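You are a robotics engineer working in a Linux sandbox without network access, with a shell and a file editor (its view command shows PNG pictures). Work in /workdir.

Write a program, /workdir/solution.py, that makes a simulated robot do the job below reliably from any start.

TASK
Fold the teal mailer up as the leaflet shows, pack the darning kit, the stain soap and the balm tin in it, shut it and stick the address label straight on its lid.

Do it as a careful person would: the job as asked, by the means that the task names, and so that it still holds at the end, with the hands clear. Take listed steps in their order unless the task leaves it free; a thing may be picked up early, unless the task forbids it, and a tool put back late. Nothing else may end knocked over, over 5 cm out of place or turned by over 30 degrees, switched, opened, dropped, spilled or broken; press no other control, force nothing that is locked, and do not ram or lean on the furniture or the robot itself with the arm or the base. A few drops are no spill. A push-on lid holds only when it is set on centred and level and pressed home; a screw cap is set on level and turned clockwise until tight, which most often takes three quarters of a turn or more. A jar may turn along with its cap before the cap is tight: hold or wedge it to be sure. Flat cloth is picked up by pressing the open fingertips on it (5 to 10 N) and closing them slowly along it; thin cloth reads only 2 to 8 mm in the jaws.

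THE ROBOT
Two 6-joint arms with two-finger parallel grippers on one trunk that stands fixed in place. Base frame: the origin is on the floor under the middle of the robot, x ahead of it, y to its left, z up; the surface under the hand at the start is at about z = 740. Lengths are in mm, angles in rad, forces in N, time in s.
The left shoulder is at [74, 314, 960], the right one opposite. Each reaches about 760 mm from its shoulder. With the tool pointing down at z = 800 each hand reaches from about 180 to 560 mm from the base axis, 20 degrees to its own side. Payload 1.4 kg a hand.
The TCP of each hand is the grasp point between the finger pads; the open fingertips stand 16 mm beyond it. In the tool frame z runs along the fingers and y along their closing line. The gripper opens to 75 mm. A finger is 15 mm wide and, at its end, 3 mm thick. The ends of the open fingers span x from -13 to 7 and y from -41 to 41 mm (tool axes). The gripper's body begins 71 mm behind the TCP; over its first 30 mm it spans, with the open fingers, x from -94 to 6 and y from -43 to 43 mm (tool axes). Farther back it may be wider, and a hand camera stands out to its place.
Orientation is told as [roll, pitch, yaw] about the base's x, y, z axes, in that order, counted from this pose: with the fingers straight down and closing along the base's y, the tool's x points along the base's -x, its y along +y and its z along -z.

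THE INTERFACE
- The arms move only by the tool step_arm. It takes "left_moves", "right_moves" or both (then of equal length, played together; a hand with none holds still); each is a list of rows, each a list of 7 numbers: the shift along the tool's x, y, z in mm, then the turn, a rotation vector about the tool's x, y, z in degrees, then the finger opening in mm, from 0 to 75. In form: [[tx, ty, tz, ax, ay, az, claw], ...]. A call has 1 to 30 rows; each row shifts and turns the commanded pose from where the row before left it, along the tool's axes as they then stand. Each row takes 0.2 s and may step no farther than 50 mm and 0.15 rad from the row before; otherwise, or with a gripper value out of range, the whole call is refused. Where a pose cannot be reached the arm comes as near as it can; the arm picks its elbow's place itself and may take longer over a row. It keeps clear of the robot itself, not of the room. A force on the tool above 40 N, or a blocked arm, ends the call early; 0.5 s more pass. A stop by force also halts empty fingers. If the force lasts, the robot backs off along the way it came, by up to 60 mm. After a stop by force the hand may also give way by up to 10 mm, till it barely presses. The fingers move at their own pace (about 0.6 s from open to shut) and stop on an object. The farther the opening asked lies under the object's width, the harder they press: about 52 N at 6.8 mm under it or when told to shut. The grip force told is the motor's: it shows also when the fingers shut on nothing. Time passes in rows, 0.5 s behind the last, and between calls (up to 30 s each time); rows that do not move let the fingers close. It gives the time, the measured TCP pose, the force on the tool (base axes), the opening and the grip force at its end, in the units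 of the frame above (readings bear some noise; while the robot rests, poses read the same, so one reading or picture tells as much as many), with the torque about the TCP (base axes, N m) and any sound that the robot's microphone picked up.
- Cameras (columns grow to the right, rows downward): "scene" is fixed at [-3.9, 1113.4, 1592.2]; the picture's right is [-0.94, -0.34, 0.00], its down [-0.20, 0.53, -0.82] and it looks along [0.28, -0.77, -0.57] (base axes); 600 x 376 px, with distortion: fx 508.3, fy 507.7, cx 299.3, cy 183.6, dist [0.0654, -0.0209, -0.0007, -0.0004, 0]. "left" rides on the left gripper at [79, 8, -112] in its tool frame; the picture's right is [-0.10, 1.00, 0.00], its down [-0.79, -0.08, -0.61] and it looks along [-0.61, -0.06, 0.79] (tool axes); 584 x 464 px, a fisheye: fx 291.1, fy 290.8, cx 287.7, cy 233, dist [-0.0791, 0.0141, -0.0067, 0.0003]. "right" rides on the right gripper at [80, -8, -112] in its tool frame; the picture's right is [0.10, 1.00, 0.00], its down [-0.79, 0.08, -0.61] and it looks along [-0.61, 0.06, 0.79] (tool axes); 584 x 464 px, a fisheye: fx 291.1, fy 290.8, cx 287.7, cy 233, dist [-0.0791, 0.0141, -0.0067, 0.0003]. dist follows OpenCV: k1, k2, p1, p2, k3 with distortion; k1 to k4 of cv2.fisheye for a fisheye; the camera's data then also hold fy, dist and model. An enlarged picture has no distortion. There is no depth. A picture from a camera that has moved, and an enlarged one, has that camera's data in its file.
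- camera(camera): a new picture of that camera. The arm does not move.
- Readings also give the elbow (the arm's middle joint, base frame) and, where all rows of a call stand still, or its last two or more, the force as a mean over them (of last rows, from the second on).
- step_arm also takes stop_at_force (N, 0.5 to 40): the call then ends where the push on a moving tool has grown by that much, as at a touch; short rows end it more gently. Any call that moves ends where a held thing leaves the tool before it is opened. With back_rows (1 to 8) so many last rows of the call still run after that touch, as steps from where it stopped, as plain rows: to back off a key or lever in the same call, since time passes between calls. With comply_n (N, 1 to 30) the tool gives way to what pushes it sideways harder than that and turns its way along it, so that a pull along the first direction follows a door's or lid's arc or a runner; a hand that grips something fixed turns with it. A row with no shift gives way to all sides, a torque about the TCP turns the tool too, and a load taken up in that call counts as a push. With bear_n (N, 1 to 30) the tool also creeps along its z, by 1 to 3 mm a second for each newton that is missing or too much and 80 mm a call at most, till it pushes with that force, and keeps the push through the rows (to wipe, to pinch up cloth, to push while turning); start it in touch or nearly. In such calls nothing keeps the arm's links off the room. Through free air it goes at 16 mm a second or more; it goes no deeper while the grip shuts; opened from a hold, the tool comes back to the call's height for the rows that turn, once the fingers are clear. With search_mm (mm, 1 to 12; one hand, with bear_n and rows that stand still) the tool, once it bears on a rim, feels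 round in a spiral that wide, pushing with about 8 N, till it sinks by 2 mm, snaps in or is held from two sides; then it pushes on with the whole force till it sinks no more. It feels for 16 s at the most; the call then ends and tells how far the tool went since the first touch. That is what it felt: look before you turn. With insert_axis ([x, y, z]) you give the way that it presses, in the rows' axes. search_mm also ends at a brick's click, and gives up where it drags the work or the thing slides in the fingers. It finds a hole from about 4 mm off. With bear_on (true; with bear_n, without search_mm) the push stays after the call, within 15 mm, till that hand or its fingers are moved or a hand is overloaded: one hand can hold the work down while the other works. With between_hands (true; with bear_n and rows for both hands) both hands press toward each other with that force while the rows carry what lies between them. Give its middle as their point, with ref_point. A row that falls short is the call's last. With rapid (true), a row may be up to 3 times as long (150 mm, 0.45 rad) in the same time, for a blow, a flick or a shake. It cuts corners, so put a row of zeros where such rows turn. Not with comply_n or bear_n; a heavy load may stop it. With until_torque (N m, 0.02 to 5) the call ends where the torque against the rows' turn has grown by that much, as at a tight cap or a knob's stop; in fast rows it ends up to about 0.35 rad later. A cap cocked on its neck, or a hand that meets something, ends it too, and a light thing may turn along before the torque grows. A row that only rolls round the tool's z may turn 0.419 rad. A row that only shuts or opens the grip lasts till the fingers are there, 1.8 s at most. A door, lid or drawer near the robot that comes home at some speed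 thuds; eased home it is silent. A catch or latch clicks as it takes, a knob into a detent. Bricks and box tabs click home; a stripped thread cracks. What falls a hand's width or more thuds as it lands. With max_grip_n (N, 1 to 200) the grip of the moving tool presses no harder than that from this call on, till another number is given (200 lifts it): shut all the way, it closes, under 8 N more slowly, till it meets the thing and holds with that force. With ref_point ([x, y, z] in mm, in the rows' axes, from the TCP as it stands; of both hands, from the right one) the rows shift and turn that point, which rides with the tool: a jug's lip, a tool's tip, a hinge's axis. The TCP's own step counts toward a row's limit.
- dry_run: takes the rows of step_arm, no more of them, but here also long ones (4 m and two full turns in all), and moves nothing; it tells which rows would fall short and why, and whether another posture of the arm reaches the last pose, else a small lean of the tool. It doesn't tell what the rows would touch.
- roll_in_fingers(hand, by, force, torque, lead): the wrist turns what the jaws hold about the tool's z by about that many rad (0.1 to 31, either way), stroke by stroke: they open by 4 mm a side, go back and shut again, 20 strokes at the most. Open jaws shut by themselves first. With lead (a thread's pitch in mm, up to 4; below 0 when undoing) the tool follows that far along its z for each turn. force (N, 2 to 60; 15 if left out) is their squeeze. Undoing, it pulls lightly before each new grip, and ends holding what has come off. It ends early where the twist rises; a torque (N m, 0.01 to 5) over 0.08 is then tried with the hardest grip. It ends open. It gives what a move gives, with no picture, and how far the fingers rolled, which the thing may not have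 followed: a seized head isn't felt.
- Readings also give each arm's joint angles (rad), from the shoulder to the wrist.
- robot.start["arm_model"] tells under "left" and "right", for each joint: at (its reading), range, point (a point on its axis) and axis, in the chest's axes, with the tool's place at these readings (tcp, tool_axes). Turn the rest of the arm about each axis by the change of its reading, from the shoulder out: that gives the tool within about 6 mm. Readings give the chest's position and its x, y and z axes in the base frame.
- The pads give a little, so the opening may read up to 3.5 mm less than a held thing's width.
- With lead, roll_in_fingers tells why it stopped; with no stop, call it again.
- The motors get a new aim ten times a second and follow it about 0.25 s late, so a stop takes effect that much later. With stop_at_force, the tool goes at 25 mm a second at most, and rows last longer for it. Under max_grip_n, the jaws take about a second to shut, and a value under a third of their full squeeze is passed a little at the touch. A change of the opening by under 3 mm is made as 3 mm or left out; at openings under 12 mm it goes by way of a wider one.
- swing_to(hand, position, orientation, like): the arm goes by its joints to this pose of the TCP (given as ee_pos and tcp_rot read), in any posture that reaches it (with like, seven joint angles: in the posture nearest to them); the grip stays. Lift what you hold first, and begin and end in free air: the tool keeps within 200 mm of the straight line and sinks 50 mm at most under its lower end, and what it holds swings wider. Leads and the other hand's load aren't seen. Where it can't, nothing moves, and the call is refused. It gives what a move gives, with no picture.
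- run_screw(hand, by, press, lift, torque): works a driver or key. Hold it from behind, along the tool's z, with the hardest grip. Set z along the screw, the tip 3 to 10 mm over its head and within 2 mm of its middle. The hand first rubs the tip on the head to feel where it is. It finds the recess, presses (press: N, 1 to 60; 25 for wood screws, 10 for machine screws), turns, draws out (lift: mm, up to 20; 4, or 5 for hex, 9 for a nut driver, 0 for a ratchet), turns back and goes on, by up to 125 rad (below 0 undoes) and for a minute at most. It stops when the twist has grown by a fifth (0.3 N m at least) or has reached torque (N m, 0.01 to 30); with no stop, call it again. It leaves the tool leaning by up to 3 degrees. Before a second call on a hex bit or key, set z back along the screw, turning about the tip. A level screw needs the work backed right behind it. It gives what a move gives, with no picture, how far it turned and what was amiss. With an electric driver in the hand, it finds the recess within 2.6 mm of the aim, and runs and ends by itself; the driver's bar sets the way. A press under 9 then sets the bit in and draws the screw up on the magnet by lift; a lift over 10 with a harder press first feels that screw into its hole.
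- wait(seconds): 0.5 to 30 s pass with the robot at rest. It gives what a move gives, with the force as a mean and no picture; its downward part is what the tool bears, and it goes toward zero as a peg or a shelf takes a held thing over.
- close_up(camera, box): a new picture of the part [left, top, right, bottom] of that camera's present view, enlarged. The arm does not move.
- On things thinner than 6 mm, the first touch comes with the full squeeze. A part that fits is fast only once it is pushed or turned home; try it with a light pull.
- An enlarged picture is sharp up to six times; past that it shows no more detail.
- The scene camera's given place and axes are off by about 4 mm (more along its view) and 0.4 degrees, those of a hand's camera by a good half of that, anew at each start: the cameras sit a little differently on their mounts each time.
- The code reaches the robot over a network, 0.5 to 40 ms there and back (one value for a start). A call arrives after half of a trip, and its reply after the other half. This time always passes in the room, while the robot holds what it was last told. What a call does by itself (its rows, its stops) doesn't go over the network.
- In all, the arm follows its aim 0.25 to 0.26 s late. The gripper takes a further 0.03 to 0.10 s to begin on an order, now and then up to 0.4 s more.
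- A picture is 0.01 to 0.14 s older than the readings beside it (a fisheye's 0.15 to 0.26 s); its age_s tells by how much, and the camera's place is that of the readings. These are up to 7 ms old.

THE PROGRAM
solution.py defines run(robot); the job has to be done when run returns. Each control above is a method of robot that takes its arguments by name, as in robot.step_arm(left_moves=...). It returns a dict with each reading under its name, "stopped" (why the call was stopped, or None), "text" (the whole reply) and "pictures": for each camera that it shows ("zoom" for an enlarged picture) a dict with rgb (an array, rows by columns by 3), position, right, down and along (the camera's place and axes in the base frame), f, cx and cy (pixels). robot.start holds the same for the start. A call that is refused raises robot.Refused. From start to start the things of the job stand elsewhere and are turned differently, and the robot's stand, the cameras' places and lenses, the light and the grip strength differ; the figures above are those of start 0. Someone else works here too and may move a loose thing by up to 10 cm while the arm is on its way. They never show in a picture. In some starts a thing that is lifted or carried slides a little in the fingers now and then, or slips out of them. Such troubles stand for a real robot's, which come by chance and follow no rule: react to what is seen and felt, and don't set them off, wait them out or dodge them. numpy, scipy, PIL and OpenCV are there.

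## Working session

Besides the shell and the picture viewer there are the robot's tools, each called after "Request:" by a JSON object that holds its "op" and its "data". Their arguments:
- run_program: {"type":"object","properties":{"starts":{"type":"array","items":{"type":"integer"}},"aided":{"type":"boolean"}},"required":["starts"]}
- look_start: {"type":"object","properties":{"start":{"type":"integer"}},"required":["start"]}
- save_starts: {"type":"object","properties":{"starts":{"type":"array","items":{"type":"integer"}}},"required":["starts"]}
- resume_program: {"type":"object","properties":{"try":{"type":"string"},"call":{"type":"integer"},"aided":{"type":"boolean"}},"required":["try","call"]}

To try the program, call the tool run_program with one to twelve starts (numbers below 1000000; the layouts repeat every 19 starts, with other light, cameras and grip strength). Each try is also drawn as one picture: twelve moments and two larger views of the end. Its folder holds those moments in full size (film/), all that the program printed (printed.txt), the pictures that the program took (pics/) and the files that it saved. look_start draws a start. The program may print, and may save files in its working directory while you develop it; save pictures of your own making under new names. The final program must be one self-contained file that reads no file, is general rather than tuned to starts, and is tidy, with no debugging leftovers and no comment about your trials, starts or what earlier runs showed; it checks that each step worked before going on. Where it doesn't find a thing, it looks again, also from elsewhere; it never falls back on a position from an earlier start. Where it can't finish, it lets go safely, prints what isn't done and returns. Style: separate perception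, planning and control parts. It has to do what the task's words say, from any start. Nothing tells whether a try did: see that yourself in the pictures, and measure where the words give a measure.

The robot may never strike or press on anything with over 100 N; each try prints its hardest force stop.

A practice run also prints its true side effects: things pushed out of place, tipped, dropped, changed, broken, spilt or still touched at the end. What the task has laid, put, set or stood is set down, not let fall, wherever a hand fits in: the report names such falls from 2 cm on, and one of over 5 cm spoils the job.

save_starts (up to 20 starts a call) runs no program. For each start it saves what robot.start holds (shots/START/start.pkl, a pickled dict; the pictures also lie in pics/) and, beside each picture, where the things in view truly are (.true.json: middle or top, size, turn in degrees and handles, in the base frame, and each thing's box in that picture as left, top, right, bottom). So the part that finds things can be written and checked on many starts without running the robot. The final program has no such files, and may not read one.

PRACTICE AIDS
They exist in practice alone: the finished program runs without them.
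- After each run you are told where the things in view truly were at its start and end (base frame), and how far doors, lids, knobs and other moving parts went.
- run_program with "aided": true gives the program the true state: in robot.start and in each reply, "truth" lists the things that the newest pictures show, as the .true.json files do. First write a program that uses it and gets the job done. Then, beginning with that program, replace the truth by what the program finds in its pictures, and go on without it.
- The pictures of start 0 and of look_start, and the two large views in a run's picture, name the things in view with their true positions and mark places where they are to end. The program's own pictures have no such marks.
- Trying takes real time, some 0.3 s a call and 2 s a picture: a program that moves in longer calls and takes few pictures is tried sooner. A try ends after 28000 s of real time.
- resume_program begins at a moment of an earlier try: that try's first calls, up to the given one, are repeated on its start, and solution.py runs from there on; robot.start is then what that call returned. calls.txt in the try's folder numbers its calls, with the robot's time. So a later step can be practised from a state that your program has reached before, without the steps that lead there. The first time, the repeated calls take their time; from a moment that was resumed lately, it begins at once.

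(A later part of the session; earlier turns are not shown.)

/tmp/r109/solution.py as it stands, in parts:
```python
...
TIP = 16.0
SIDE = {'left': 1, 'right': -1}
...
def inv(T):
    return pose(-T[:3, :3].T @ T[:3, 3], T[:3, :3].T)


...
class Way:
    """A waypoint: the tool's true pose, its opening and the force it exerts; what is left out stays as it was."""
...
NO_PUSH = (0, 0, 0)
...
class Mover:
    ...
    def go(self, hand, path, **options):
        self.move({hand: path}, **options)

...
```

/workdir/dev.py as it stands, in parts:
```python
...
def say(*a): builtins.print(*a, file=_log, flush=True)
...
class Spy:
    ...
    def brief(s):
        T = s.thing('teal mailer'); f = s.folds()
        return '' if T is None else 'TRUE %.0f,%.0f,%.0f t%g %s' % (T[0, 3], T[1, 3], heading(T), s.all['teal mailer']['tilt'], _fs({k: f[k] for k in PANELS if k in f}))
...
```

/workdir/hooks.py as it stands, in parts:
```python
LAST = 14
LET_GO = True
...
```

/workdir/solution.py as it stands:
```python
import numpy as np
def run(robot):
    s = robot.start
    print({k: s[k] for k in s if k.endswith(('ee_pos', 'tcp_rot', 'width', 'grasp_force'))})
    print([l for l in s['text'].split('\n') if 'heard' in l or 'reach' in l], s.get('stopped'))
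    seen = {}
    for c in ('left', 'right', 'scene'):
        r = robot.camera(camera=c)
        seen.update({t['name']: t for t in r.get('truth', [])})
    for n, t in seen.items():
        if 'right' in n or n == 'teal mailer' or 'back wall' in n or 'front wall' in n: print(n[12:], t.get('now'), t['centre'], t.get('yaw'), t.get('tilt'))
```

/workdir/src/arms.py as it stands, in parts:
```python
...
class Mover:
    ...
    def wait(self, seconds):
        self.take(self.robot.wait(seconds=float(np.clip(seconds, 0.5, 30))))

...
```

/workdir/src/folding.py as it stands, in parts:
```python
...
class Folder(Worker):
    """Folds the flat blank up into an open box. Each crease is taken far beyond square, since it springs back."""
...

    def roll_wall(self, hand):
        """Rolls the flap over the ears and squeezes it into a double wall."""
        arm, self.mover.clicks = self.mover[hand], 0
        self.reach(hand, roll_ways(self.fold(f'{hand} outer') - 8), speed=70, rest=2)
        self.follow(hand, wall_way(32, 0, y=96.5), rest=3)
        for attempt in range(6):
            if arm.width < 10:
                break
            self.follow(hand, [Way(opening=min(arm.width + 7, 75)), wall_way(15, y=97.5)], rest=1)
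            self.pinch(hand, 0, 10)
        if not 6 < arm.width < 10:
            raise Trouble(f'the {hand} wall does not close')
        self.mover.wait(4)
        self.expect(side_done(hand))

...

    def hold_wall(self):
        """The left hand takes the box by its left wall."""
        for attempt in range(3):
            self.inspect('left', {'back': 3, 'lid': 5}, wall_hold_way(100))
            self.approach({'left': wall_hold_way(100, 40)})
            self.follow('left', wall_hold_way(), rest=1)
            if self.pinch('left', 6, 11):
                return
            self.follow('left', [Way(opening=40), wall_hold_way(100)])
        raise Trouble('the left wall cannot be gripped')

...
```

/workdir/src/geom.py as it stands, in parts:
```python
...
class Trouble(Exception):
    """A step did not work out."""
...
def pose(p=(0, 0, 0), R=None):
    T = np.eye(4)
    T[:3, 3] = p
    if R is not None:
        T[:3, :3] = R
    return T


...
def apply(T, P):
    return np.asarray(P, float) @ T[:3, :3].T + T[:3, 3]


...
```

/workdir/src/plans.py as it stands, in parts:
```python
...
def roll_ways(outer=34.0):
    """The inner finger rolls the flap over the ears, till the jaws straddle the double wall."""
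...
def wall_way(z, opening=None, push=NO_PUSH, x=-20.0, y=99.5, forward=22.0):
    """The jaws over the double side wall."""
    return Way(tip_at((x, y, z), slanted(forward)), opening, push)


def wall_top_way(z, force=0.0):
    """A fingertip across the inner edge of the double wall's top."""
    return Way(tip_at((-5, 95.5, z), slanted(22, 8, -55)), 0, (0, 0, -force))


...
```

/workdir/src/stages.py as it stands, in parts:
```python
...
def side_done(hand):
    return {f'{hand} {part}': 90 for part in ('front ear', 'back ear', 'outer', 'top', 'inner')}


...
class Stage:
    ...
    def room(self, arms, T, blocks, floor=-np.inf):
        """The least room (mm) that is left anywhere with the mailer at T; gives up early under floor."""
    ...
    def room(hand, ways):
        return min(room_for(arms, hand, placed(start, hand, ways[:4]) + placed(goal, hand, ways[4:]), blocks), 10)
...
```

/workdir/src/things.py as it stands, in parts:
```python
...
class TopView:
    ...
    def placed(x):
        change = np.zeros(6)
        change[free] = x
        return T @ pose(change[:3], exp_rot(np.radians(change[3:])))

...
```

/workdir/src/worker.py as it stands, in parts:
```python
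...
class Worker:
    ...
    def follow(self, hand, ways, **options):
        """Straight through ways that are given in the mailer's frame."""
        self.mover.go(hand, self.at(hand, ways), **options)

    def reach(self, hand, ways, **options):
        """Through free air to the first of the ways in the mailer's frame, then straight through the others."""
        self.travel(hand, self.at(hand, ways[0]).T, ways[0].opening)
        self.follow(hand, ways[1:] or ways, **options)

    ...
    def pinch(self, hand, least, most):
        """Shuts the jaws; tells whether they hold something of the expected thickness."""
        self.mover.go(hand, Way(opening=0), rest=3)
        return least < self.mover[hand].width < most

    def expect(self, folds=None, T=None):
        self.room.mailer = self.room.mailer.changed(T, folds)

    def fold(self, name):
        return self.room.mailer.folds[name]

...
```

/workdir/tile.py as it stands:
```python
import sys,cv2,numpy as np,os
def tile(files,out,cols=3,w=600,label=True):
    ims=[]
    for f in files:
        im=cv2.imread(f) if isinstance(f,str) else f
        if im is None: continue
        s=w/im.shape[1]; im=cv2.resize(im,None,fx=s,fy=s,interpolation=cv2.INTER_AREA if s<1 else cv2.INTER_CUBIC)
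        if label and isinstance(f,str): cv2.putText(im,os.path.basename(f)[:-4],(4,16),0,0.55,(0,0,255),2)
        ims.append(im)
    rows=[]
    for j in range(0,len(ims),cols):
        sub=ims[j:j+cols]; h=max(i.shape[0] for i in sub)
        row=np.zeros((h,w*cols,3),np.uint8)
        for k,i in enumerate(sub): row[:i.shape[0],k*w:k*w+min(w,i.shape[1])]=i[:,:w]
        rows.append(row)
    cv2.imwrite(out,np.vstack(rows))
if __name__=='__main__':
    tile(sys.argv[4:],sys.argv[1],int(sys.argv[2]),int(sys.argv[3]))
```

Request:
{"op": "resume_program", "data": {"try": "131_start109", "call": 236, "aided": true}}

```text
start 109: the program ran to its end; ended at 516 s after 3 calls; force stops 0; side effects: care parcel right side is still touched; care parcel right inner is still touched; care parcel left side is still touched; care parcel left inner is still touched; picture: runs/133_start109/film.png
truly, at the start (base frame, mm): teal mailer middle [366.0, -116.0, 741.0], turned -62.0 degrees; darning kit middle [303.0, 264.0, 748.0], turned -96.0 degrees; teal mailer inside top [370.0, -115.0, 743.0], turned -62.0 degrees; stain soap middle [410.0, 381.0, 748.0], turned -126.0 degrees; balm tin middle [480.0, 233.0, 748.0], turned 23.0 degrees; address label middle [358.0, -486.0, 815.0], turned -115.0 degrees; teal mailer front wall middle [280.0, -162.0, 741.0], turned to 0.0 degrees (shut 90.0, open 0.0); teal mailer left front ear middle [221.0, -47.0, 741.0], turned to -0.0 degrees (shut 90.0, open 0.0); teal mailer right front ear middle [340.0, -275.0, 741.0], turned to -0.0 degrees (shut 90.0, open 0.0); teal mailer left outer wall middle [303.0, 5.0, 741.0], turned to 0.0 degrees (shut 90.0, open 0.0); teal mailer right outer wall middle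 [430.0, -238.0, 741.0], turned to 0.0 degrees (shut 90.0, open 0.0); teal mailer back wall middle [453.0, -71.0, 741.0], turned to -0.0 degrees (shut 90.0, open 0.0); teal mailer left wall top middle [285.0, 39.0, 741.0], turned to 0.0 degrees (shut 90.0, open 0.0); teal mailer right wall top middle [448.0, -271.0, 741.0], turned to 0.0 degrees (shut 90.0, open 0.0); teal mailer left back ear middle [393.0, 42.0, 741.0], turned to 0.0 degrees (shut 90.0, open 0.0); teal mailer right back ear middle [512.0, -186.0, 741.0], turned to 0.0 degrees (shut 90.0, open 0.0)
truly, at the end (base frame, mm): teal mailer middle [397.0, 75.0, 742.0], turned -83.0 degrees; darning kit middle [398.0, 520.0, 748.0], turned -147.0 degrees; stain soap middle [410.0, 381.0, 748.0], turned -126.0 degrees; balm tin middle [516.0, 366.0, 748.0], turned 31.0 degrees; address label middle [358.0, -486.0, 815.0], turned -115.0 degrees; teal mailer right front ear middle [374.0, -28.0, 776.0], turned to 89.6 degrees (shut 90.0, open 0.0); teal mailer left front ear middle [349.0, 170.0, 775.0], turned to 89.6 degrees (shut 90.0, open 0.0); teal mailer right inner wall middle [409.0, -21.0, 779.0], turned to 110.8 degrees (shut 90.0, open 0.0); teal mailer right outer wall middle [409.0, -27.0, 777.0], turned to 90.0 degrees (shut 90.0, open 0.0); teal mailer left wall top middle [385.0, 175.0, 809.0], turned to 94.6 degrees (shut 90.0, open 0.0); teal mailer right wall top middle [409.0, -24.0, 812.0], turned to 69.2 degrees (shut 90.0, open 0.0); teal mailer left outer wall middle [384.0, 178.0, 776.0], turned to 89.7 degrees (shut 90.0, open 0.0); teal mailer left inner wall middle [385.0, 171.0, 775.0], turned to 85.8 degrees (shut 90.0, open 0.0); teal mailer front wall middle [333.0, 67.0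, 776.0], turned to 89.2 degrees (shut 90.0, open 0.0); teal mailer right lid wing middle [473.0, -34.0, 874.0], turned to 0.1 degrees (shut 90.0, open 0.0); teal mailer left lid wing middle [448.0, 200.0, 873.0], turned to -7.4 degrees (shut 90.0, open 0.0)
truly, parts that move: teal mailer front wall turns from 90 (shut) to 0 (open) degrees: 0 at the start, 0 to 91.1 on the way, 89.2 at the end; teal mailer left front ear turns from 90 (shut) to 0 (open) degrees: -0 at the start, -0 to 151.1 on the way, 89.6 at the end; teal mailer right front ear turns from 90 (shut) to 0 (open) degrees: -0 at the start, -0 to 152.6 on the way, 89.6 at the end; teal mailer left outer wall turns from 90 (shut) to 0 (open) degrees: 0 at the start, -5.4 to 90.3 on the way, 89.7 at the end; teal mailer right outer wall turns from 90 (shut) to 0 (open) degrees: 0 at the start, -1.2 to 90 on the way, 90 at the end; teal mailer back wall turns from 90 (shut) to 0 (open) degrees: -0 at the start, -0 to 161.8 on the way, 90.5 at the end; teal mailer left wall top turns from 90 (shut) to 0 (open) degrees: 0 at the start, 0 to 97.9 on the way, 94.6 at the end; teal mailer right wall top turns from 90 (shut) to 0 (open) degrees: 0 at the start, 0 to 97.9 on the way, 69.2 at the end
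{'left_ee_pos': [354.0, 173.4, 790.0], 'left_tcp_rot': [-0.049, -0.428, 0.173], 'left_gripper_width': 8.7, 'left_grasp_force': 54.9, 'right_ee_pos': [380.0, -19.5, 796.0], 'right_tcp_rot': [0.043, -0.401, 0.033], 'right_gripper_width': 8.5, 'right_grasp_force': 54.2}
[] None
 None [397.0, 75.0, 742.0] -83.0 0
right front ear 89.6 [374.0, -28.0, 776.0] None None
right inner wall 110.8 [409.0, -21.0, 779.0] None None
right outer wall 90.0 [409.0, -27.0, 777.0] None None
right wall top 69.2 [409.0, -24.0, 812.0] None None
right back ear 89.6 [444.0, -20.0, 775.0] None None
front wall 89.2 [333.0, 67.0, 776.0] None None
right lid wing 0.1 [473.0, -34.0, 874.0] None None
```

Request:
{"op": "resume_program", "data": {"try": "131_start109", "call": 242, "aided": true}}

```text
start 109: the program ran to its end; ended at 529 s after 3 calls; force stops 0; side effects: care parcel right side is still touched; care parcel right inner is still touched; care parcel left side is still touched; care parcel left inner is still touched; picture: runs/134_start109/film.png
truly, at the start (base frame, mm): teal mailer middle [366.0, -116.0, 741.0], turned -62.0 degrees; darning kit middle [303.0, 264.0, 748.0], turned -96.0 degrees; teal mailer inside top [370.0, -115.0, 743.0], turned -62.0 degrees; stain soap middle [410.0, 381.0, 748.0], turned -126.0 degrees; balm tin middle [480.0, 233.0, 748.0], turned 23.0 degrees; address label middle [358.0, -486.0, 815.0], turned -115.0 degrees; teal mailer front wall middle [280.0, -162.0, 741.0], turned to 0.0 degrees (shut 90.0, open 0.0); teal mailer left front ear middle [221.0, -47.0, 741.0], turned to -0.0 degrees (shut 90.0, open 0.0); teal mailer right front ear middle [340.0, -275.0, 741.0], turned to -0.0 degrees (shut 90.0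, open 0.0); teal mailer left outer wall middle [303.0, 5.0, 741.0], turned to 0.0 degrees (shut 90.0, open 0.0); teal mailer right outer wall middle [430.0, -238.0, 741.0], turned to 0.0 degrees (shut 90.0, open 0.0); teal mailer back wall middle [453.0, -71.0, 741.0], turned to -0.0 degrees (shut 90.0, open 0.0); teal mailer left wall top middle [285.0, 39.0, 741.0], turned to 0.0 degrees (shut 90.0, open 0.0); teal mailer right wall top middle [448.0, -271.0, 741.0], turned to 0.0 degrees (shut 90.0, open 0.0); teal mailer left back ear middle [393.0, 42.0, 741.0], turned to 0.0 degrees (shut 90.0, open 0.0); teal mailer right back ear middle [512.0, -186.0, 741.0], turned to 0.0 degrees (shut 90.0, open 0.0)
truly, at the end (base frame, mm): teal mailer middle [397.0, 75.0, 741.0], turned -83.0 degrees; darning kit middle [398.0, 520.0, 748.0], turned -147.0 degrees; stain soap middle [410.0, 381.0, 748.0], turned -126.0 degrees; balm tin middle [516.0, 366.0, 748.0], turned 31.0 degrees; address label middle [358.0, -486.0, 815.0], turned -115.0 degrees; teal mailer right front ear middle [374.0, -28.0, 775.0], turned to 89.6 degrees (shut 90.0, open 0.0); teal mailer left front ear middle [350.0, 170.0, 775.0], turned to 89.6 degrees (shut 90.0, open 0.0); teal mailer left wall top middle [385.0, 175.0, 809.0], turned to 94.7 degrees (shut 90.0, open 0.0); teal mailer right outer wall middle [409.0, -28.0, 776.0], turned to 89.8 degrees (shut 90.0, open 0.0); teal mailer right inner wall middle [408.0, -19.0, 778.0], turned to 107.0 degrees (shut 90.0, open 0.0); teal mailer left outer wall middle [385.0, 178.0, 776.0], turned to 89.7 degrees (shut 90.0, open 0.0); teal mailer left inner wall middle [385.0, 171.0, 775.0], turned to 85.7 degrees (shut 90.0, open 0.0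); teal mailer right wall top middle [409.0, -24.0, 811.0], turned to 69.5 degrees (shut 90.0, open 0.0); teal mailer front wall middle [333.0, 67.0, 775.0], turned to 89.2 degrees (shut 90.0, open 0.0); teal mailer left lid wing middle [448.0, 200.0, 873.0], turned to -7.4 degrees (shut 90.0, open 0.0); teal mailer back wall middle [460.0, 83.0, 776.0], turned to 90.4 degrees (shut 90.0, open 0.0)
truly, parts that move: teal mailer front wall turns from 90 (shut) to 0 (open) degrees: 0 at the start, 0 to 89.2 on the way, 89.2 at the end; teal mailer left front ear turns from 90 (shut) to 0 (open) degrees: -0 at the start, -0 to 89.6 on the way, 89.6 at the end; teal mailer right front ear turns from 90 (shut) to 0 (open) degrees: -0 at the start, -0 to 90 on the way, 89.6 at the end; teal mailer left outer wall turns from 90 (shut) to 0 (open) degrees: 0 at the start, 0 to 89.7 on the way, 89.7 at the end; teal mailer right outer wall turns from 90 (shut) to 0 (open) degrees: 0 at the start, 0 to 90.3 on the way, 89.8 at the end; teal mailer back wall turns from 90 (shut) to 0 (open) degrees: -0 at the start, -0 to 90.4 on the way, 90.4 at the end; teal mailer left wall top turns from 90 (shut) to 0 (open) degrees: 0 at the start, 0 to 94.8 on the way, 94.7 at the end; teal mailer right wall top turns from 90 (shut) to 0 (open) degrees: 0 at the start, 0 to 72.2 on the way, 69.5 at the end
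{'left_ee_pos': [354.1, 173.4, 790.0], 'left_tcp_rot': [-0.047, -0.429, 0.171], 'left_gripper_width': 8.7, 'left_grasp_force': 54.9, 'right_ee_pos': [371.9, -20.8, 772.5], 'right_tcp_rot': [0.043, -0.377, 0.042], 'right_gripper_width': 12.7, 'right_grasp_force': 6.5}
[] None
 None [397.0, 75.0, 741.0] -83.0 0
right front ear 89.6 [374.0, -28.0, 775.0] None None
right outer wall 89.8 [409.0, -28.0, 776.0] None None
right inner wall 107.0 [408.0, -19.0, 778.0] None None
right wall top 69.5 [409.0, -24.0, 811.0] None None
front wall 89.2 [333.0, 67.0, 775.0] None None
back wall 90.4 [460.0, 83.0, 776.0] None None
```

```bash
cd /workdir; ls runs | tail -3; head -3 solution.py
```

```text
132_start109
133_start109
134_start109
import numpy as np
def run(robot):
    s = robot.start
```

```bash
cd /workdir; for d in runs/12[468]_*; do grep -c "heard: click" $d/log.txt | tr '\n' ' '; grep "== 9 \|== 10 \|== 14 \|== 15 " $d/log.txt | sed 's/.*call \([0-9]*\).*/\1/' | tr '\n' ' ' | awk -v d=$d '{print d, $2-$1, $4-$3}'; done
```

```text
2 runs/124_start11 13 13
2 runs/124_start12 13 13
2 runs/124_start13 7 13
2 runs/124_start15 13 10
2 runs/124_start16 10 26
0 2 runs/126_start19 13 13
2 runs/126_start20 10 13
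2 runs/126_start24 10 13
1 runs/126_start27 13 0
0 0 2 runs/128_start22 13 13
2 runs/128_start25 10 10
2 runs/128_start26 10 13
2 runs/128_start46 23 26
2 runs/128_start55 10 10
2 runs/128_start56 13 10
```

```bash
cd /workdir && cat > /tmp/x.py <<'EOF'
def _lock(self, hand):
    arm, T = self.mover[hand], self.room.mailer.T
    T = T @ pose((0, apply(inv(T) @ arm.pose, (0, 0, 10))[1] - SIDE[hand] * 99.5, 0))
    def rep(t): say('   ', t, 'w', arm.width, 'grip', arm.grip, 'clicks', self.mover.clicks, 'tip', np.round(apply(inv(T) @ arm.pose, (0, 0, 16))), SPY.brief()[-30:])
    rep('start')
    self.mover.go(hand, Way(opening=0), rest=3, max_grip_n=12); rep('limit 12')
    self.mover.go(hand, Way(opening=8), rest=5, max_grip_n=200); rep('open 8')
    self.mover.go(hand, placed(T, hand, wall_way(12, push=(0, 0, -15))), speed=30, rest=2); rep('slide')
    for o in (9, 7, 8):
        self.mover.go(hand, placed(T, hand, [Way(opening=16, push=NO_PUSH), wall_way(30)]), rest=1); rep('up')
        self.mover.go(hand, Way(opening=o), rest=4); rep('shut %d' % o)
        self.mover.go(hand, placed(T, hand, wall_way(18, push=(0, 0, -15))), speed=30, rest=2); rep('slide')
Folder.lock_wall = _lock
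EOF
: > verbose.txt; python3 build.py dev
```

```text
2878 lines
```

Request:
{"op": "resume_program", "data": {"try": "132_start109", "call": 224, "aided": true}}

```text
start 109: the program ran to its end; ended at 511 s after 17 calls; force stops 1, the hardest at 40 N; side effects: none; picture: runs/135_start109/film.png
truly, at the start (base frame, mm): teal mailer middle [366.0, -116.0, 741.0], turned -62.0 degrees; darning kit middle [303.0, 264.0, 748.0], turned -96.0 degrees; teal mailer inside top [370.0, -115.0, 743.0], turned -62.0 degrees; stain soap middle [410.0, 381.0, 748.0], turned -126.0 degrees; balm tin middle [480.0, 233.0, 748.0], turned 23.0 degrees; address label middle [358.0, -486.0, 815.0], turned -115.0 degrees; teal mailer front wall middle [280.0, -162.0, 741.0], turned to 0.0 degrees (shut 90.0, open 0.0); teal mailer left front ear middle [221.0, -47.0, 741.0], turned to -0.0 degrees (shut 90.0, open 0.0); teal mailer right front ear middle [340.0, -275.0, 741.0], turned to -0.0 degrees (shut 90.0, open 0.0); teal mailer left outer wall middle [303.0, 5.0, 741.0], turned to 0.0 degrees (shut 90.0, open 0.0); teal mailer right outer wall middle [430.0, -238.0, 741.0], turned to 0.0 degrees (shut 90.0, open 0.0); teal mailer back wall middle [453.0, -71.0, 741.0], turned to -0.0 degrees (shut 90.0, open 0.0); teal mailer left wall top middle [285.0, 39.0, 741.0], turned to 0.0 degrees (shut 90.0, open 0.0); teal mailer right wall top middle [448.0, -271.0, 741.0], turned to 0.0 degrees (shut 90.0, open 0.0); teal mailer left back ear middle [393.0, 42.0, 741.0], turned to 0.0 degrees (shut 90.0, open 0.0); teal mailer right back ear middle [512.0, -186.0, 741.0], turned to 0.0 degrees (shut 90.0, open 0.0)
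truly, at the end (base frame, mm): teal mailer middle [401.0, 64.0, 741.0], turned -83.0 degrees; darning kit middle [398.0, 523.0, 748.0], turned -147.0 degrees; teal mailer inside top [405.0, 65.0, 743.0], turned -83.0 degrees; stain soap middle [410.0, 381.0, 748.0], turned -126.0 degrees; balm tin middle [519.0, 368.0, 748.0], turned 27.0 degrees; address label middle [358.0, -486.0, 815.0], turned -115.0 degrees; label feeder middle [392.0, -502.0, 777.0], turned -115.0 degrees; teal mailer left lid wing middle [452.0, 188.0, 873.0], turned to -6.4 degrees (shut 90.0, open 0.0); teal mailer left wall top middle [389.0, 164.0, 809.0], turned to 93.0 degrees (shut 90.0, open 0.0); teal mailer left front ear middle [354.0, 160.0, 775.0], turned to 89.6 degrees (shut 90.0, open 0.0); teal mailer left outer wall middle [389.0, 167.0, 776.0], turned to 89.6 degrees (shut 90.0, open 0.0); teal mailer left inner wall middle [390.0, 160.0, 776.0], turned to 86.4 degrees (shut 90.0, open 0.0); teal mailer tuck flap middle [462.0, 71.0, 965.0], turned to 0.0 degrees (shut 90.0, open 0.0); teal mailer lid middle [463.0, 71.0, 872.0], turned to 0.1 degrees (shut 90.0, open 0.0); teal mailer front wall middle [337.0, 57.0, 775.0], turned to 89.2 degrees (shut 90.0, open 0.0); teal mailer right lid wing middle [476.0, -45.0, 873.0], turned to -0.1 degrees (shut 90.0, open 0.0)
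truly, parts that move: teal mailer front wall turns from 90 (shut) to 0 (open) degrees: 0 at the start, 0 to 89.2 on the way, 89.2 at the end; teal mailer left front ear turns from 90 (shut) to 0 (open) degrees: -0 at the start, -0 to 150.8 on the way, 89.6 at the end; teal mailer right front ear turns from 90 (shut) to 0 (open) degrees: -0 at the start, -0 to 144.8 on the way, 89.6 at the end; teal mailer left outer wall turns from 90 (shut) to 0 (open) degrees: 0 at the start, -0.1 to 90.4 on the way, 89.6 at the end; teal mailer right outer wall turns from 90 (shut) to 0 (open) degrees: 0 at the start, -2.1 to 90.4 on the way, 89.7 at the end; teal mailer back wall turns from 90 (shut) to 0 (open) degrees: -0 at the start, -0 to 161.7 on the way, 90.7 at the end; teal mailer left wall top turns from 90 (shut) to 0 (open) degrees: 0 at the start, 0 to 98 on the way, 93 at the end; teal mailer right wall top turns from 90 (shut) to 0 (open) degrees: 0 at the start, 0 to 97.7 on the way, 80.9 at the end
```

```bash
cd /workdir && cat $(ls -d runs/* | tail -1)/log.txt | cut -c1-200; grep "== 9 \|== 14 " runs/128_start46/log.txt runs/124_start16/log.txt
```

```text
== 14 _lock('right',) call 224 t=486 TRUE 403,62,8 t0 lfe90 lbe90 lo90 lt94 li86 rfe90 rbe90 ro90 rt70 ri110
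    start w 8.5 grip 54.2 clicks 0 tip [ -18. -100.   20.] 86 rfe90 rbe90 ro90 rt70 ri110
    limit 12 w 9.0 grip 13.3 clicks 0 tip [ -18. -100.   20.] 86 rfe90 rbe90 ro90 rt70 ri110
    open 8 w 9.0 grip 14.3 clicks 0 tip [ -18. -100.   20.] 86 rfe90 rbe90 ro90 rt70 ri110
    heard: click, click _move:43<_lock:8<_run_code:88<_run_module_as_main:203
    slide w 9.2 grip 14.8 clicks 2 tip [ -20. -101.   16.] 86 rfe90 rbe90 ro90 rt80 ri100
    up w 16.1 grip 0.2 clicks 2 tip [ -26. -102.   23.] i86 rfe90 rbe90 ro90 rt80 ri99
    shut 9 w 9.4 grip 5.2 clicks 2 tip [ -26. -101.   23.] 86 rfe90 rbe90 ro90 rt80 ri100
    slide w 9.4 grip 4.9 clicks 2 tip [ -33. -103.    5.] i86 rfe90 rbe90 ro90 rt81 ri99
   STOP call 231 stopped in row 2 (right hand): the force on the tool passed  [0.2, 0.3, 1.1] [-1.0, 0.4, 1.4] 54.5 0.0 [] _move:43<_lock:10<_run_code:88<_run_module_as_main:203
FAIL Stopped('the right hand was stopped on its way') [('_lock', 10), ('go', 1914), ('_move', 43), ('move', 1911)] call 232 TRUE 402,61,8 t0 lfe90 lbe90 lo90 lt94 li86 rfe90 rbe90 ro90 rt81 ri99
runs/128_start46/log.txt:== 9 lock_wall('left',) call 180 t=407 TRUE 388,3,-7 t0 F91 lfe90 lbe90 lw-4 lo90 lt70 li110
runs/128_start46/log.txt:== 14 lock_wall('right',) call 247 t=560 TRUE 401,84,4 t0 lfe90 lbe90 lo90 lt94 li86 rfe90 rbe90 ro90 rt69 ri111
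runs/124_start16/log.txt:== 9 lock_wall('left',) call 160 t=376 TRUE 411,3,-8 t0 F88 lfe90 lbe90 lw-8 lo90 lt72 li109
runs/124_start16/log.txt:== 14 lock_wall('right',) call 212 t=497 TRUE 414,188,7 t0 lfe90 lbe90 lo90 lt94 li86 rfe90 rbe90 ro90 rt69 ri111
```

```bash
cd /workdir && rm /tmp/x.py && python3 - <<'EOF'
s=open('/workdir/src/folding.py').read()
a=s.index('    def roll_wall(self, hand):'); b=s.index('    def hold_wall(self):')
s=s[:a]+'''    def squeeze_wall(self, hand):
        """Shuts the jaws on the double wall, lower down where it does not close."""
        arm = self.mover[hand]
        self.follow(hand, wall_way(32, 0, y=96.5), rest=3)
        for attempt in range(6):
            if arm.width < 10:
                break
            self.follow(hand, [Way(opening=min(arm.width + 7, 75)), wall_way(15, y=97.5)], rest=1)
            self.pinch(hand, 0, 10)
        if not 6 < arm.width < 10:
            raise Trouble(f'the {hand} wall does not close')

    def roll_wall(self, hand):
        """Rolls the flap over the ears and squeezes it into a double wall."""
        self.mover.clicks = 0
        self.reach(hand, roll_ways(self.fold(f'{hand} outer') - 8), speed=70, rest=2)
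        self.squeeze_wall(hand)
        self.mover.wait(4)
        self.expect(side_done(hand))

    def seat_tabs(self, hand, T):
        """Slides an eased grip down the closed wall, till it has drawn both tabs into their slots."""
        arm = self.mover[hand]
        for attempt, grip in enumerate((12, 8, 15, 6, 10)):
            if self.mover.clicks >= 2:
                return
            if attempt:
                self.mover.go(hand, [Way(arm.pose, push=NO_PUSH), Way(opening=18)], rest=1, max_grip_n=200)
                self.mover.go(hand, placed(T, hand, wall_way(32)))
                self.squeeze_wall(hand)
            low = max(apply(inv(T) @ arm.pose, (0, 0, TIP))[2] - 10, 14)
            self.mover.go(hand, Way(opening=0), rest=3, max_grip_n=grip)
            self.mover.go(hand, placed(T, hand, wall_way(low, push=(0, 0, -15))), speed=30, rest=2)

    def lock_wall(self, hand):
        """Seats the inner wall's tabs, and presses the wall's top home."""
        arm, T = self.mover[hand], self.room.mailer.T
        T = T @ pose((0, apply(inv(T) @ arm.pose, (0, 0, 10))[1] - SIDE[hand] * 99.5, 0))
        self.seat_tabs(hand, T)
        self.mover.go(hand, [Way(arm.pose, push=NO_PUSH), Way(opening=30)], rest=1, max_grip_n=200)
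        self.mover.go(hand, placed(T, hand, [wall_way(92), wall_top_way(90), wall_top_way(79)]), rest=1)
        for force in (3, 10, 20):
            self.mover.go(hand, placed(T, hand, wall_top_way(70, force)), speed=40, rest=2)
        self.mover.go(hand, placed(T, hand, [Way(push=NO_PUSH), wall_top_way(100)]))
        if not self.mover.clicks:
            raise Trouble(f'the tabs of the {hand} wall do not click in')

'''+s[b:]
open('/workdir/src/folding.py','w').write(s)
EOF
echo "seat_tabs lock_wall" > verbose.txt; sed -i 's/^LAST = 14/LAST = 9/' hooks.py; python3 build.py dev
```

```text
2888 lines
```

Request:
{"op": "resume_program", "data": {"try": "128_start46", "call": 180, "aided": true}}

```text
start 46: the program ran to its end; ended at 417 s after 8 calls; force stops 0; side effects: care parcel front is still touched; picture: runs/136_start46/film.png
truly, at the start (base frame, mm): teal mailer middle [375.0, 11.0, 741.0], turned -107.0 degrees; darning kit middle [364.0, 318.0, 748.0], turned -55.0 degrees; teal mailer inside top [379.0, 10.0, 743.0], turned -107.0 degrees; stain soap middle [547.0, 312.0, 748.0], turned -142.0 degrees; balm tin middle [652.0, 316.0, 748.0], turned 17.0 degrees; address label middle [439.0, -367.0, 815.0], turned -68.0 degrees; label feeder middle [474.0, -353.0, 777.0], turned -68.0 degrees; teal mailer left front ear middle [320.0, 162.0, 741.0], turned to -0.0 degrees (shut 90.0, open 0.0); teal mailer left inner wall middle [437.0, 213.0, 741.0], turned to 0.0 degrees (shut 90.0, open 0.0); teal mailer left wall top middle [426.0, 178.0, 741.0], turned to 0.0 degrees (shut 90.0, open 0.0); teal mailer left outer wall middle [415.0, 142.0, 741.0], turned to 0.0 degrees (shut 90.0, open 0.0); teal mailer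 front wall middle [281.0, 39.0, 741.0], turned to 0.0 degrees (shut 90.0, open 0.0); teal mailer left back ear middle [505.0, 105.0, 741.0], turned to 0.0 degrees (shut 90.0, open 0.0); teal mailer right inner wall middle [313.0, -192.0, 741.0], turned to 0.0 degrees (shut 90.0, open 0.0); teal mailer right wall top middle [324.0, -157.0, 741.0], turned to 0.0 degrees (shut 90.0, open 0.0); teal mailer back wall middle [469.0, -18.0, 741.0], turned to -0.0 degrees (shut 90.0, open 0.0)
truly, at the end (base frame, mm): teal mailer middle [388.0, 2.0, 742.0], turned -97.0 degrees; darning kit middle [467.0, 430.0, 748.0], turned 18.0 degrees; teal mailer inside top [392.0, 2.0, 743.0], turned -97.0 degrees; stain soap middle [547.0, 312.0, 748.0], turned -142.0 degrees; balm tin middle [411.0, 527.0, 748.0], turned 39.0 degrees; address label middle [439.0, -367.0, 815.0], turned -68.0 degrees; teal mailer left wall top middle [400.0, 102.0, 809.0], turned to 93.0 degrees (shut 90.0, open 0.0); teal mailer right front ear middle [309.0, -118.0, 774.0], turned to 1.0 degrees (shut 90.0, open 0.0); teal mailer front wall middle [325.0, 10.0, 775.0], turned to 90.6 degrees (shut 90.0, open 0.0); teal mailer left inner wall middle [399.0, 98.0, 776.0], turned to 86.4 degrees (shut 90.0, open 0.0); teal mailer left outer wall middle [400.0, 105.0, 776.0], turned to 89.6 degrees (shut 90.0, open 0.0); teal mailer left lid wing middle [464.0, 111.0, 873.0], turned to -3.8 degrees (shut 90.0, open 0.0); teal mailer left front ear middle [365.0, 106.0, 774.0], turned to 89.9 degrees (shut 90.0, open 0.0); teal mailer left back ear middle [434.0, 97.0, 774.0], turned to 89.8 degrees (shut 90.0, open 0.0); teal mailer right outer wall middle [371.0, -134.0, 742.0], turned to 0.6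 degrees (shut 90.0, open 0.0); teal mailer lid middle [448.0, -5.0, 872.0], turned to 0.4 degrees (shut 90.0, open 0.0)
truly, parts that move: teal mailer left front ear turns from 90 (shut) to 0 (open) degrees: -0 at the start, -0 to 156 on the way, 89.9 at the end; teal mailer left inner wall turns from 90 (shut) to 0 (open) degrees: 0 at the start, 0 to 110.4 on the way, 86.4 at the end; teal mailer left wall top turns from 90 (shut) to 0 (open) degrees: 0 at the start, 0 to 97.6 on the way, 93 at the end; teal mailer left outer wall turns from 90 (shut) to 0 (open) degrees: 0 at the start, -4.5 to 90.4 on the way, 89.6 at the end; teal mailer front wall turns from 90 (shut) to 0 (open) degrees: 0 at the start, 0 to 90.7 on the way, 90.6 at the end; teal mailer left back ear turns from 90 (shut) to 0 (open) degrees: 0 at the start, -76.3 to 156.3 on the way, 89.8 at the end; teal mailer right inner wall turns from 90 (shut) to 0 (open) degrees: 0 at the start, 0 to 0.7 on the way, 0.7 at the end; teal mailer right wall top turns from 90 (shut) to 0 (open) degrees: 0 at the start, 0 to 0.9 on the way, 0.8 at the end
```

```bash
cd /workdir && cat $(ls -d runs/* | tail -1)/log.txt | cut -c1-170; sed -i 's/^LAST = 9/LAST = 14/' hooks.py
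```

```text
== 9 lock_wall('left',) call 180 t=402 TRUE 388,3,-7 t0 F91 lfe90 lbe90 lw-4 lo90 lt70 li110
    @2347 c181 l tip[-14. 100.  26.] lag[ 5.  2. 10.] a1 w8.9 388,3,-7 t0 F91 lfe90 lbe90 lw-4 lo90 lt70 li110
    heard: click, click _move:43<seat_tabs:2348<lock_wall:2354<_run_code:88<_run_module_as_mai
    @2348 c182 l tip[-15. 102.  25.] lag[4. 2. 8.] a1 w9.2 388,3,-7 t0 F90 lfe90 lbe90 lw-4 lo90 lt80 li100
    @2355 c183 l tip[-15. 102.  24.] lag[-0.  1. -1.] a0 w29.6 388,3,-7 t0 F91 lfe90 lbe90 lw-4 lo90 lt80 li99
    @2356 c184 l tip[-3. 95. 84.] lag[ 2. -1.  3.] a1 w0.0 388,3,-7 t0 F91 lfe90 lbe90 lw-4 lo90 lt80 li99
    @2358 c185 l tip[-8. 98. 71.] lag[-4.  2.  0.] a1 w0.0 388,3,-7 t0 F91 lfe90 lbe90 lw-4 lo90 lt80 li99
    @2358 c186 l tip[-8. 98. 71.] lag[-4.  2. -1.] a1 w0.0 388,3,-7 t0 F91 lfe90 lbe90 lw-4 lo90 lt80 li99
    @2358 c187 l tip[-11.  99.  68.] lag[-7.  3. -3.] a2 w0.0 388,3,-7 t0 F91 lfe90 lbe90 lw-4 lo90 lt94 li86
    @2359 c188 l tip[-6. 95. 98.] lag[-2. -1. -2.] a0 w0.0 388,3,-7 t0 F91 lfe90 lbe90 lw-4 lo90 lt93 li86
== END call 188 t=417 cpu 0 TRUE 388,3,-7 t0 F91 lfe90 lbe90 lw-4 lo90 lt93 li86
```

Request:
{"op": "resume_program", "data": {"try": "128_start46", "call": 247, "aided": true}}

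```text
start 46: the program ran to its end; ended at 571 s after 8 calls; force stops 0; side effects: care parcel left side is still touched; care parcel left inner is still touched; picture: runs/137_start46/film.png
truly, at the start (base frame, mm): teal mailer middle [375.0, 11.0, 741.0], turned -107.0 degrees; darning kit middle [364.0, 318.0, 748.0], turned -55.0 degrees; teal mailer inside top [379.0, 10.0, 743.0], turned -107.0 degrees; stain soap middle [547.0, 312.0, 748.0], turned -142.0 degrees; balm tin middle [652.0, 316.0, 748.0], turned 17.0 degrees; address label middle [439.0, -367.0, 815.0], turned -68.0 degrees; label feeder middle [474.0, -353.0, 777.0], turned -68.0 degrees; teal mailer left front ear middle [320.0, 162.0, 741.0], turned to -0.0 degrees (shut 90.0, open 0.0); teal mailer left inner wall middle [437.0, 213.0, 741.0], turned to 0.0 degrees (shut 90.0, open 0.0); teal mailer left wall top middle [426.0, 178.0, 741.0], turned to 0.0 degrees (shut 90.0, open 0.0); teal mailer left outer wall middle [415.0, 142.0, 741.0], turned to 0.0 degrees (shut 90.0, open 0.0); teal mailer front wall middle [281.0, 39.0, 741.0], turned to 0.0 degrees (shut 90.0, open 0.0); teal mailer left back ear middle [505.0, 105.0, 741.0], turned to 0.0 degrees (shut 90.0, open 0.0); teal mailer right inner wall middle [313.0, -192.0, 741.0], turned to 0.0 degrees (shut 90.0, open 0.0); teal mailer right wall top middle [324.0, -157.0, 741.0], turned to 0.0 degrees (shut 90.0, open 0.0); teal mailer back wall middle [469.0, -18.0, 741.0], turned to -0.0 degrees (shut 90.0, open 0.0)
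truly, at the end (base frame, mm): teal mailer middle [401.0, 83.0, 742.0], turned -86.0 degrees; darning kit middle [467.0, 430.0, 748.0], turned 18.0 degrees; teal mailer inside top [405.0, 83.0, 743.0], turned -86.0 degrees; stain soap middle [547.0, 312.0, 748.0], turned -142.0 degrees; address label middle [439.0, -367.0, 815.0], turned -68.0 degrees; teal mailer left front ear middle [359.0, 181.0, 774.0], turned to 89.6 degrees (shut 90.0, open 0.0); teal mailer left outer wall middle [394.0, 186.0, 776.0], turned to 89.7 degrees (shut 90.0, open 0.0); teal mailer left wall top middle [394.0, 183.0, 809.0], turned to 94.4 degrees (shut 90.0, open 0.0); teal mailer left inner wall middle [395.0, 180.0, 775.0], turned to 86.0 degrees (shut 90.0, open 0.0); teal mailer right wall top middle [407.0, -17.0, 809.0], turned to 92.7 degrees (shut 90.0, open 0.0); teal mailer right lid wing middle [470.0, -30.0, 873.0], turned to 0.0 degrees (shut 90.0, open 0.0); teal mailer right inner wall middle [407.0, -13.0, 776.0], turned to 86.7 degrees (shut 90.0, open 0.0); teal mailer right outer wall middle [408.0, -20.0, 776.0], turned to 89.6 degrees (shut 90.0, open 0.0); teal mailer right front ear middle [372.0, -19.0, 774.0], turned to 89.6 degrees (shut 90.0, open 0.0); teal mailer right back ear middle [442.0, -15.0, 774.0], turned to 89.6 degrees (shut 90.0, open 0.0); teal mailer front wall middle [337.0, 79.0, 775.0], turned to 89.6 degrees (shut 90.0, open 0.0)
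truly, parts that move: teal mailer left front ear turns from 90 (shut) to 0 (open) degrees: -0 at the start, -0 to 90 on the way, 89.6 at the end; teal mailer left inner wall turns from 90 (shut) to 0 (open) degrees: 0 at the start, 0 to 110.4 on the way, 86 at the end; teal mailer left wall top turns from 90 (shut) to 0 (open) degrees: 0 at the start, 0 to 94.4 on the way, 94.4 at the end; teal mailer left outer wall turns from 90 (shut) to 0 (open) degrees: 0 at the start, 0 to 90.4 on the way, 89.7 at the end; teal mailer front wall turns from 90 (shut) to 0 (open) degrees: 0 at the start, 0 to 90.7 on the way, 89.6 at the end; teal mailer left back ear turns from 90 (shut) to 0 (open) degrees: 0 at the start, 0 to 0 on the way, 0 at the end; teal mailer right inner wall turns from 90 (shut) to 0 (open) degrees: 0 at the start, 0 to 110.9 on the way, 86.7 at the end; teal mailer right wall top turns from 90 (shut) to 0 (open) degrees: 0 at the start, 0 to 97.8 on the way, 92.7 at the end
```

```bash
cd /workdir && cat $(ls -d runs/* | tail -1)/log.txt | cut -c1-170
```

```text
== 14 lock_wall('right',) call 247 t=556 TRUE 401,84,4 t0 F90 lfe90 lw-4 lo90 lt94 li86 rfe90 rbe90 ro90 rt69 ri111
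    @2347 c248 r tip[-19. -98.  25.] lag[ 1. -4.  7.] a1 w8.9 401,84,4 t0 F90 lfe90 lw-4 lo90 lt94 li86 rfe90 rbe90 ro90 rt69 ri111
    heard: click, click _move:43<seat_tabs:2348<lock_wall:2354<_run_code:88<_run_module_as_mai
    @2348 c249 r tip[ -22. -100.   21.] lag[-1. -2.  4.] a1 w9.2 401,84,4 t0 F90 lfe90 lw-4 lo90 lt94 li86 rfe90 rbe90 ro90 rt80 ri100
    @2355 c250 r tip[ -23. -101.   19.] lag[-2. -1. -0.] a1 w30.0 401,84,4 t0 F90 lfe90 lw-4 lo90 lt94 li86 rfe90 rbe90 ro90 rt80 ri99
    @2356 c251 r tip[ -8. -94.  81.] lag[-2. -1.  1.] a1 w0.0 401,84,4 t0 F90 lfe90 lo90 lt94 li86 rfe90 rbe90 ro90 rt80 ri99
    @2358 c252 r tip[ -15. -100.   69.] lag[-9. -7. -4.] a3 w0.0 401,84,4 t0 F90 lfe90 lo90 lt94 li86 rfe90 rbe90 ro90 rt80 ri99
    @2358 c253 r tip[ -17. -100.   68.] lag[-11.  -6.  -5.] a3 w0.0 401,84,4 t0 F90 lfe90 lo90 lt94 li86 rfe90 rbe90 ro90 rt80 ri99
    @2358 c254 r tip[ -21. -102.   62.] lag[-16.  -8. -11.] a4 w0.0 401,84,4 t0 F90 lfe90 lo90 lt94 li86 rfe90 rbe90 ro90 rt94 ri87
    @2359 c255 r tip[ -7. -94.  97.] lag[-1. -1. -5.] a1 w0.0 401,84,4 t0 F90 lfe90 lo90 lt94 li86 rfe90 rbe90 ro90 rt93 ri87
== END call 255 t=571 cpu 0 TRUE 401,84,4 t0 F90 lfe90 lo90 lt94 li86 rfe90 rbe90 ro90 rt93 ri87
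```

```bash
cd /workdir && : > verbose.txt; sed -i 's/^LAST = 14/LAST = 20/' hooks.py; python3 build.py && cp solution.py /tmp/final_v3.py; mv runs/131_start109 /tmp/r109 && python3 check.py 131; mv /tmp/r109 runs/131_start109
```

```text
2809 lines
```

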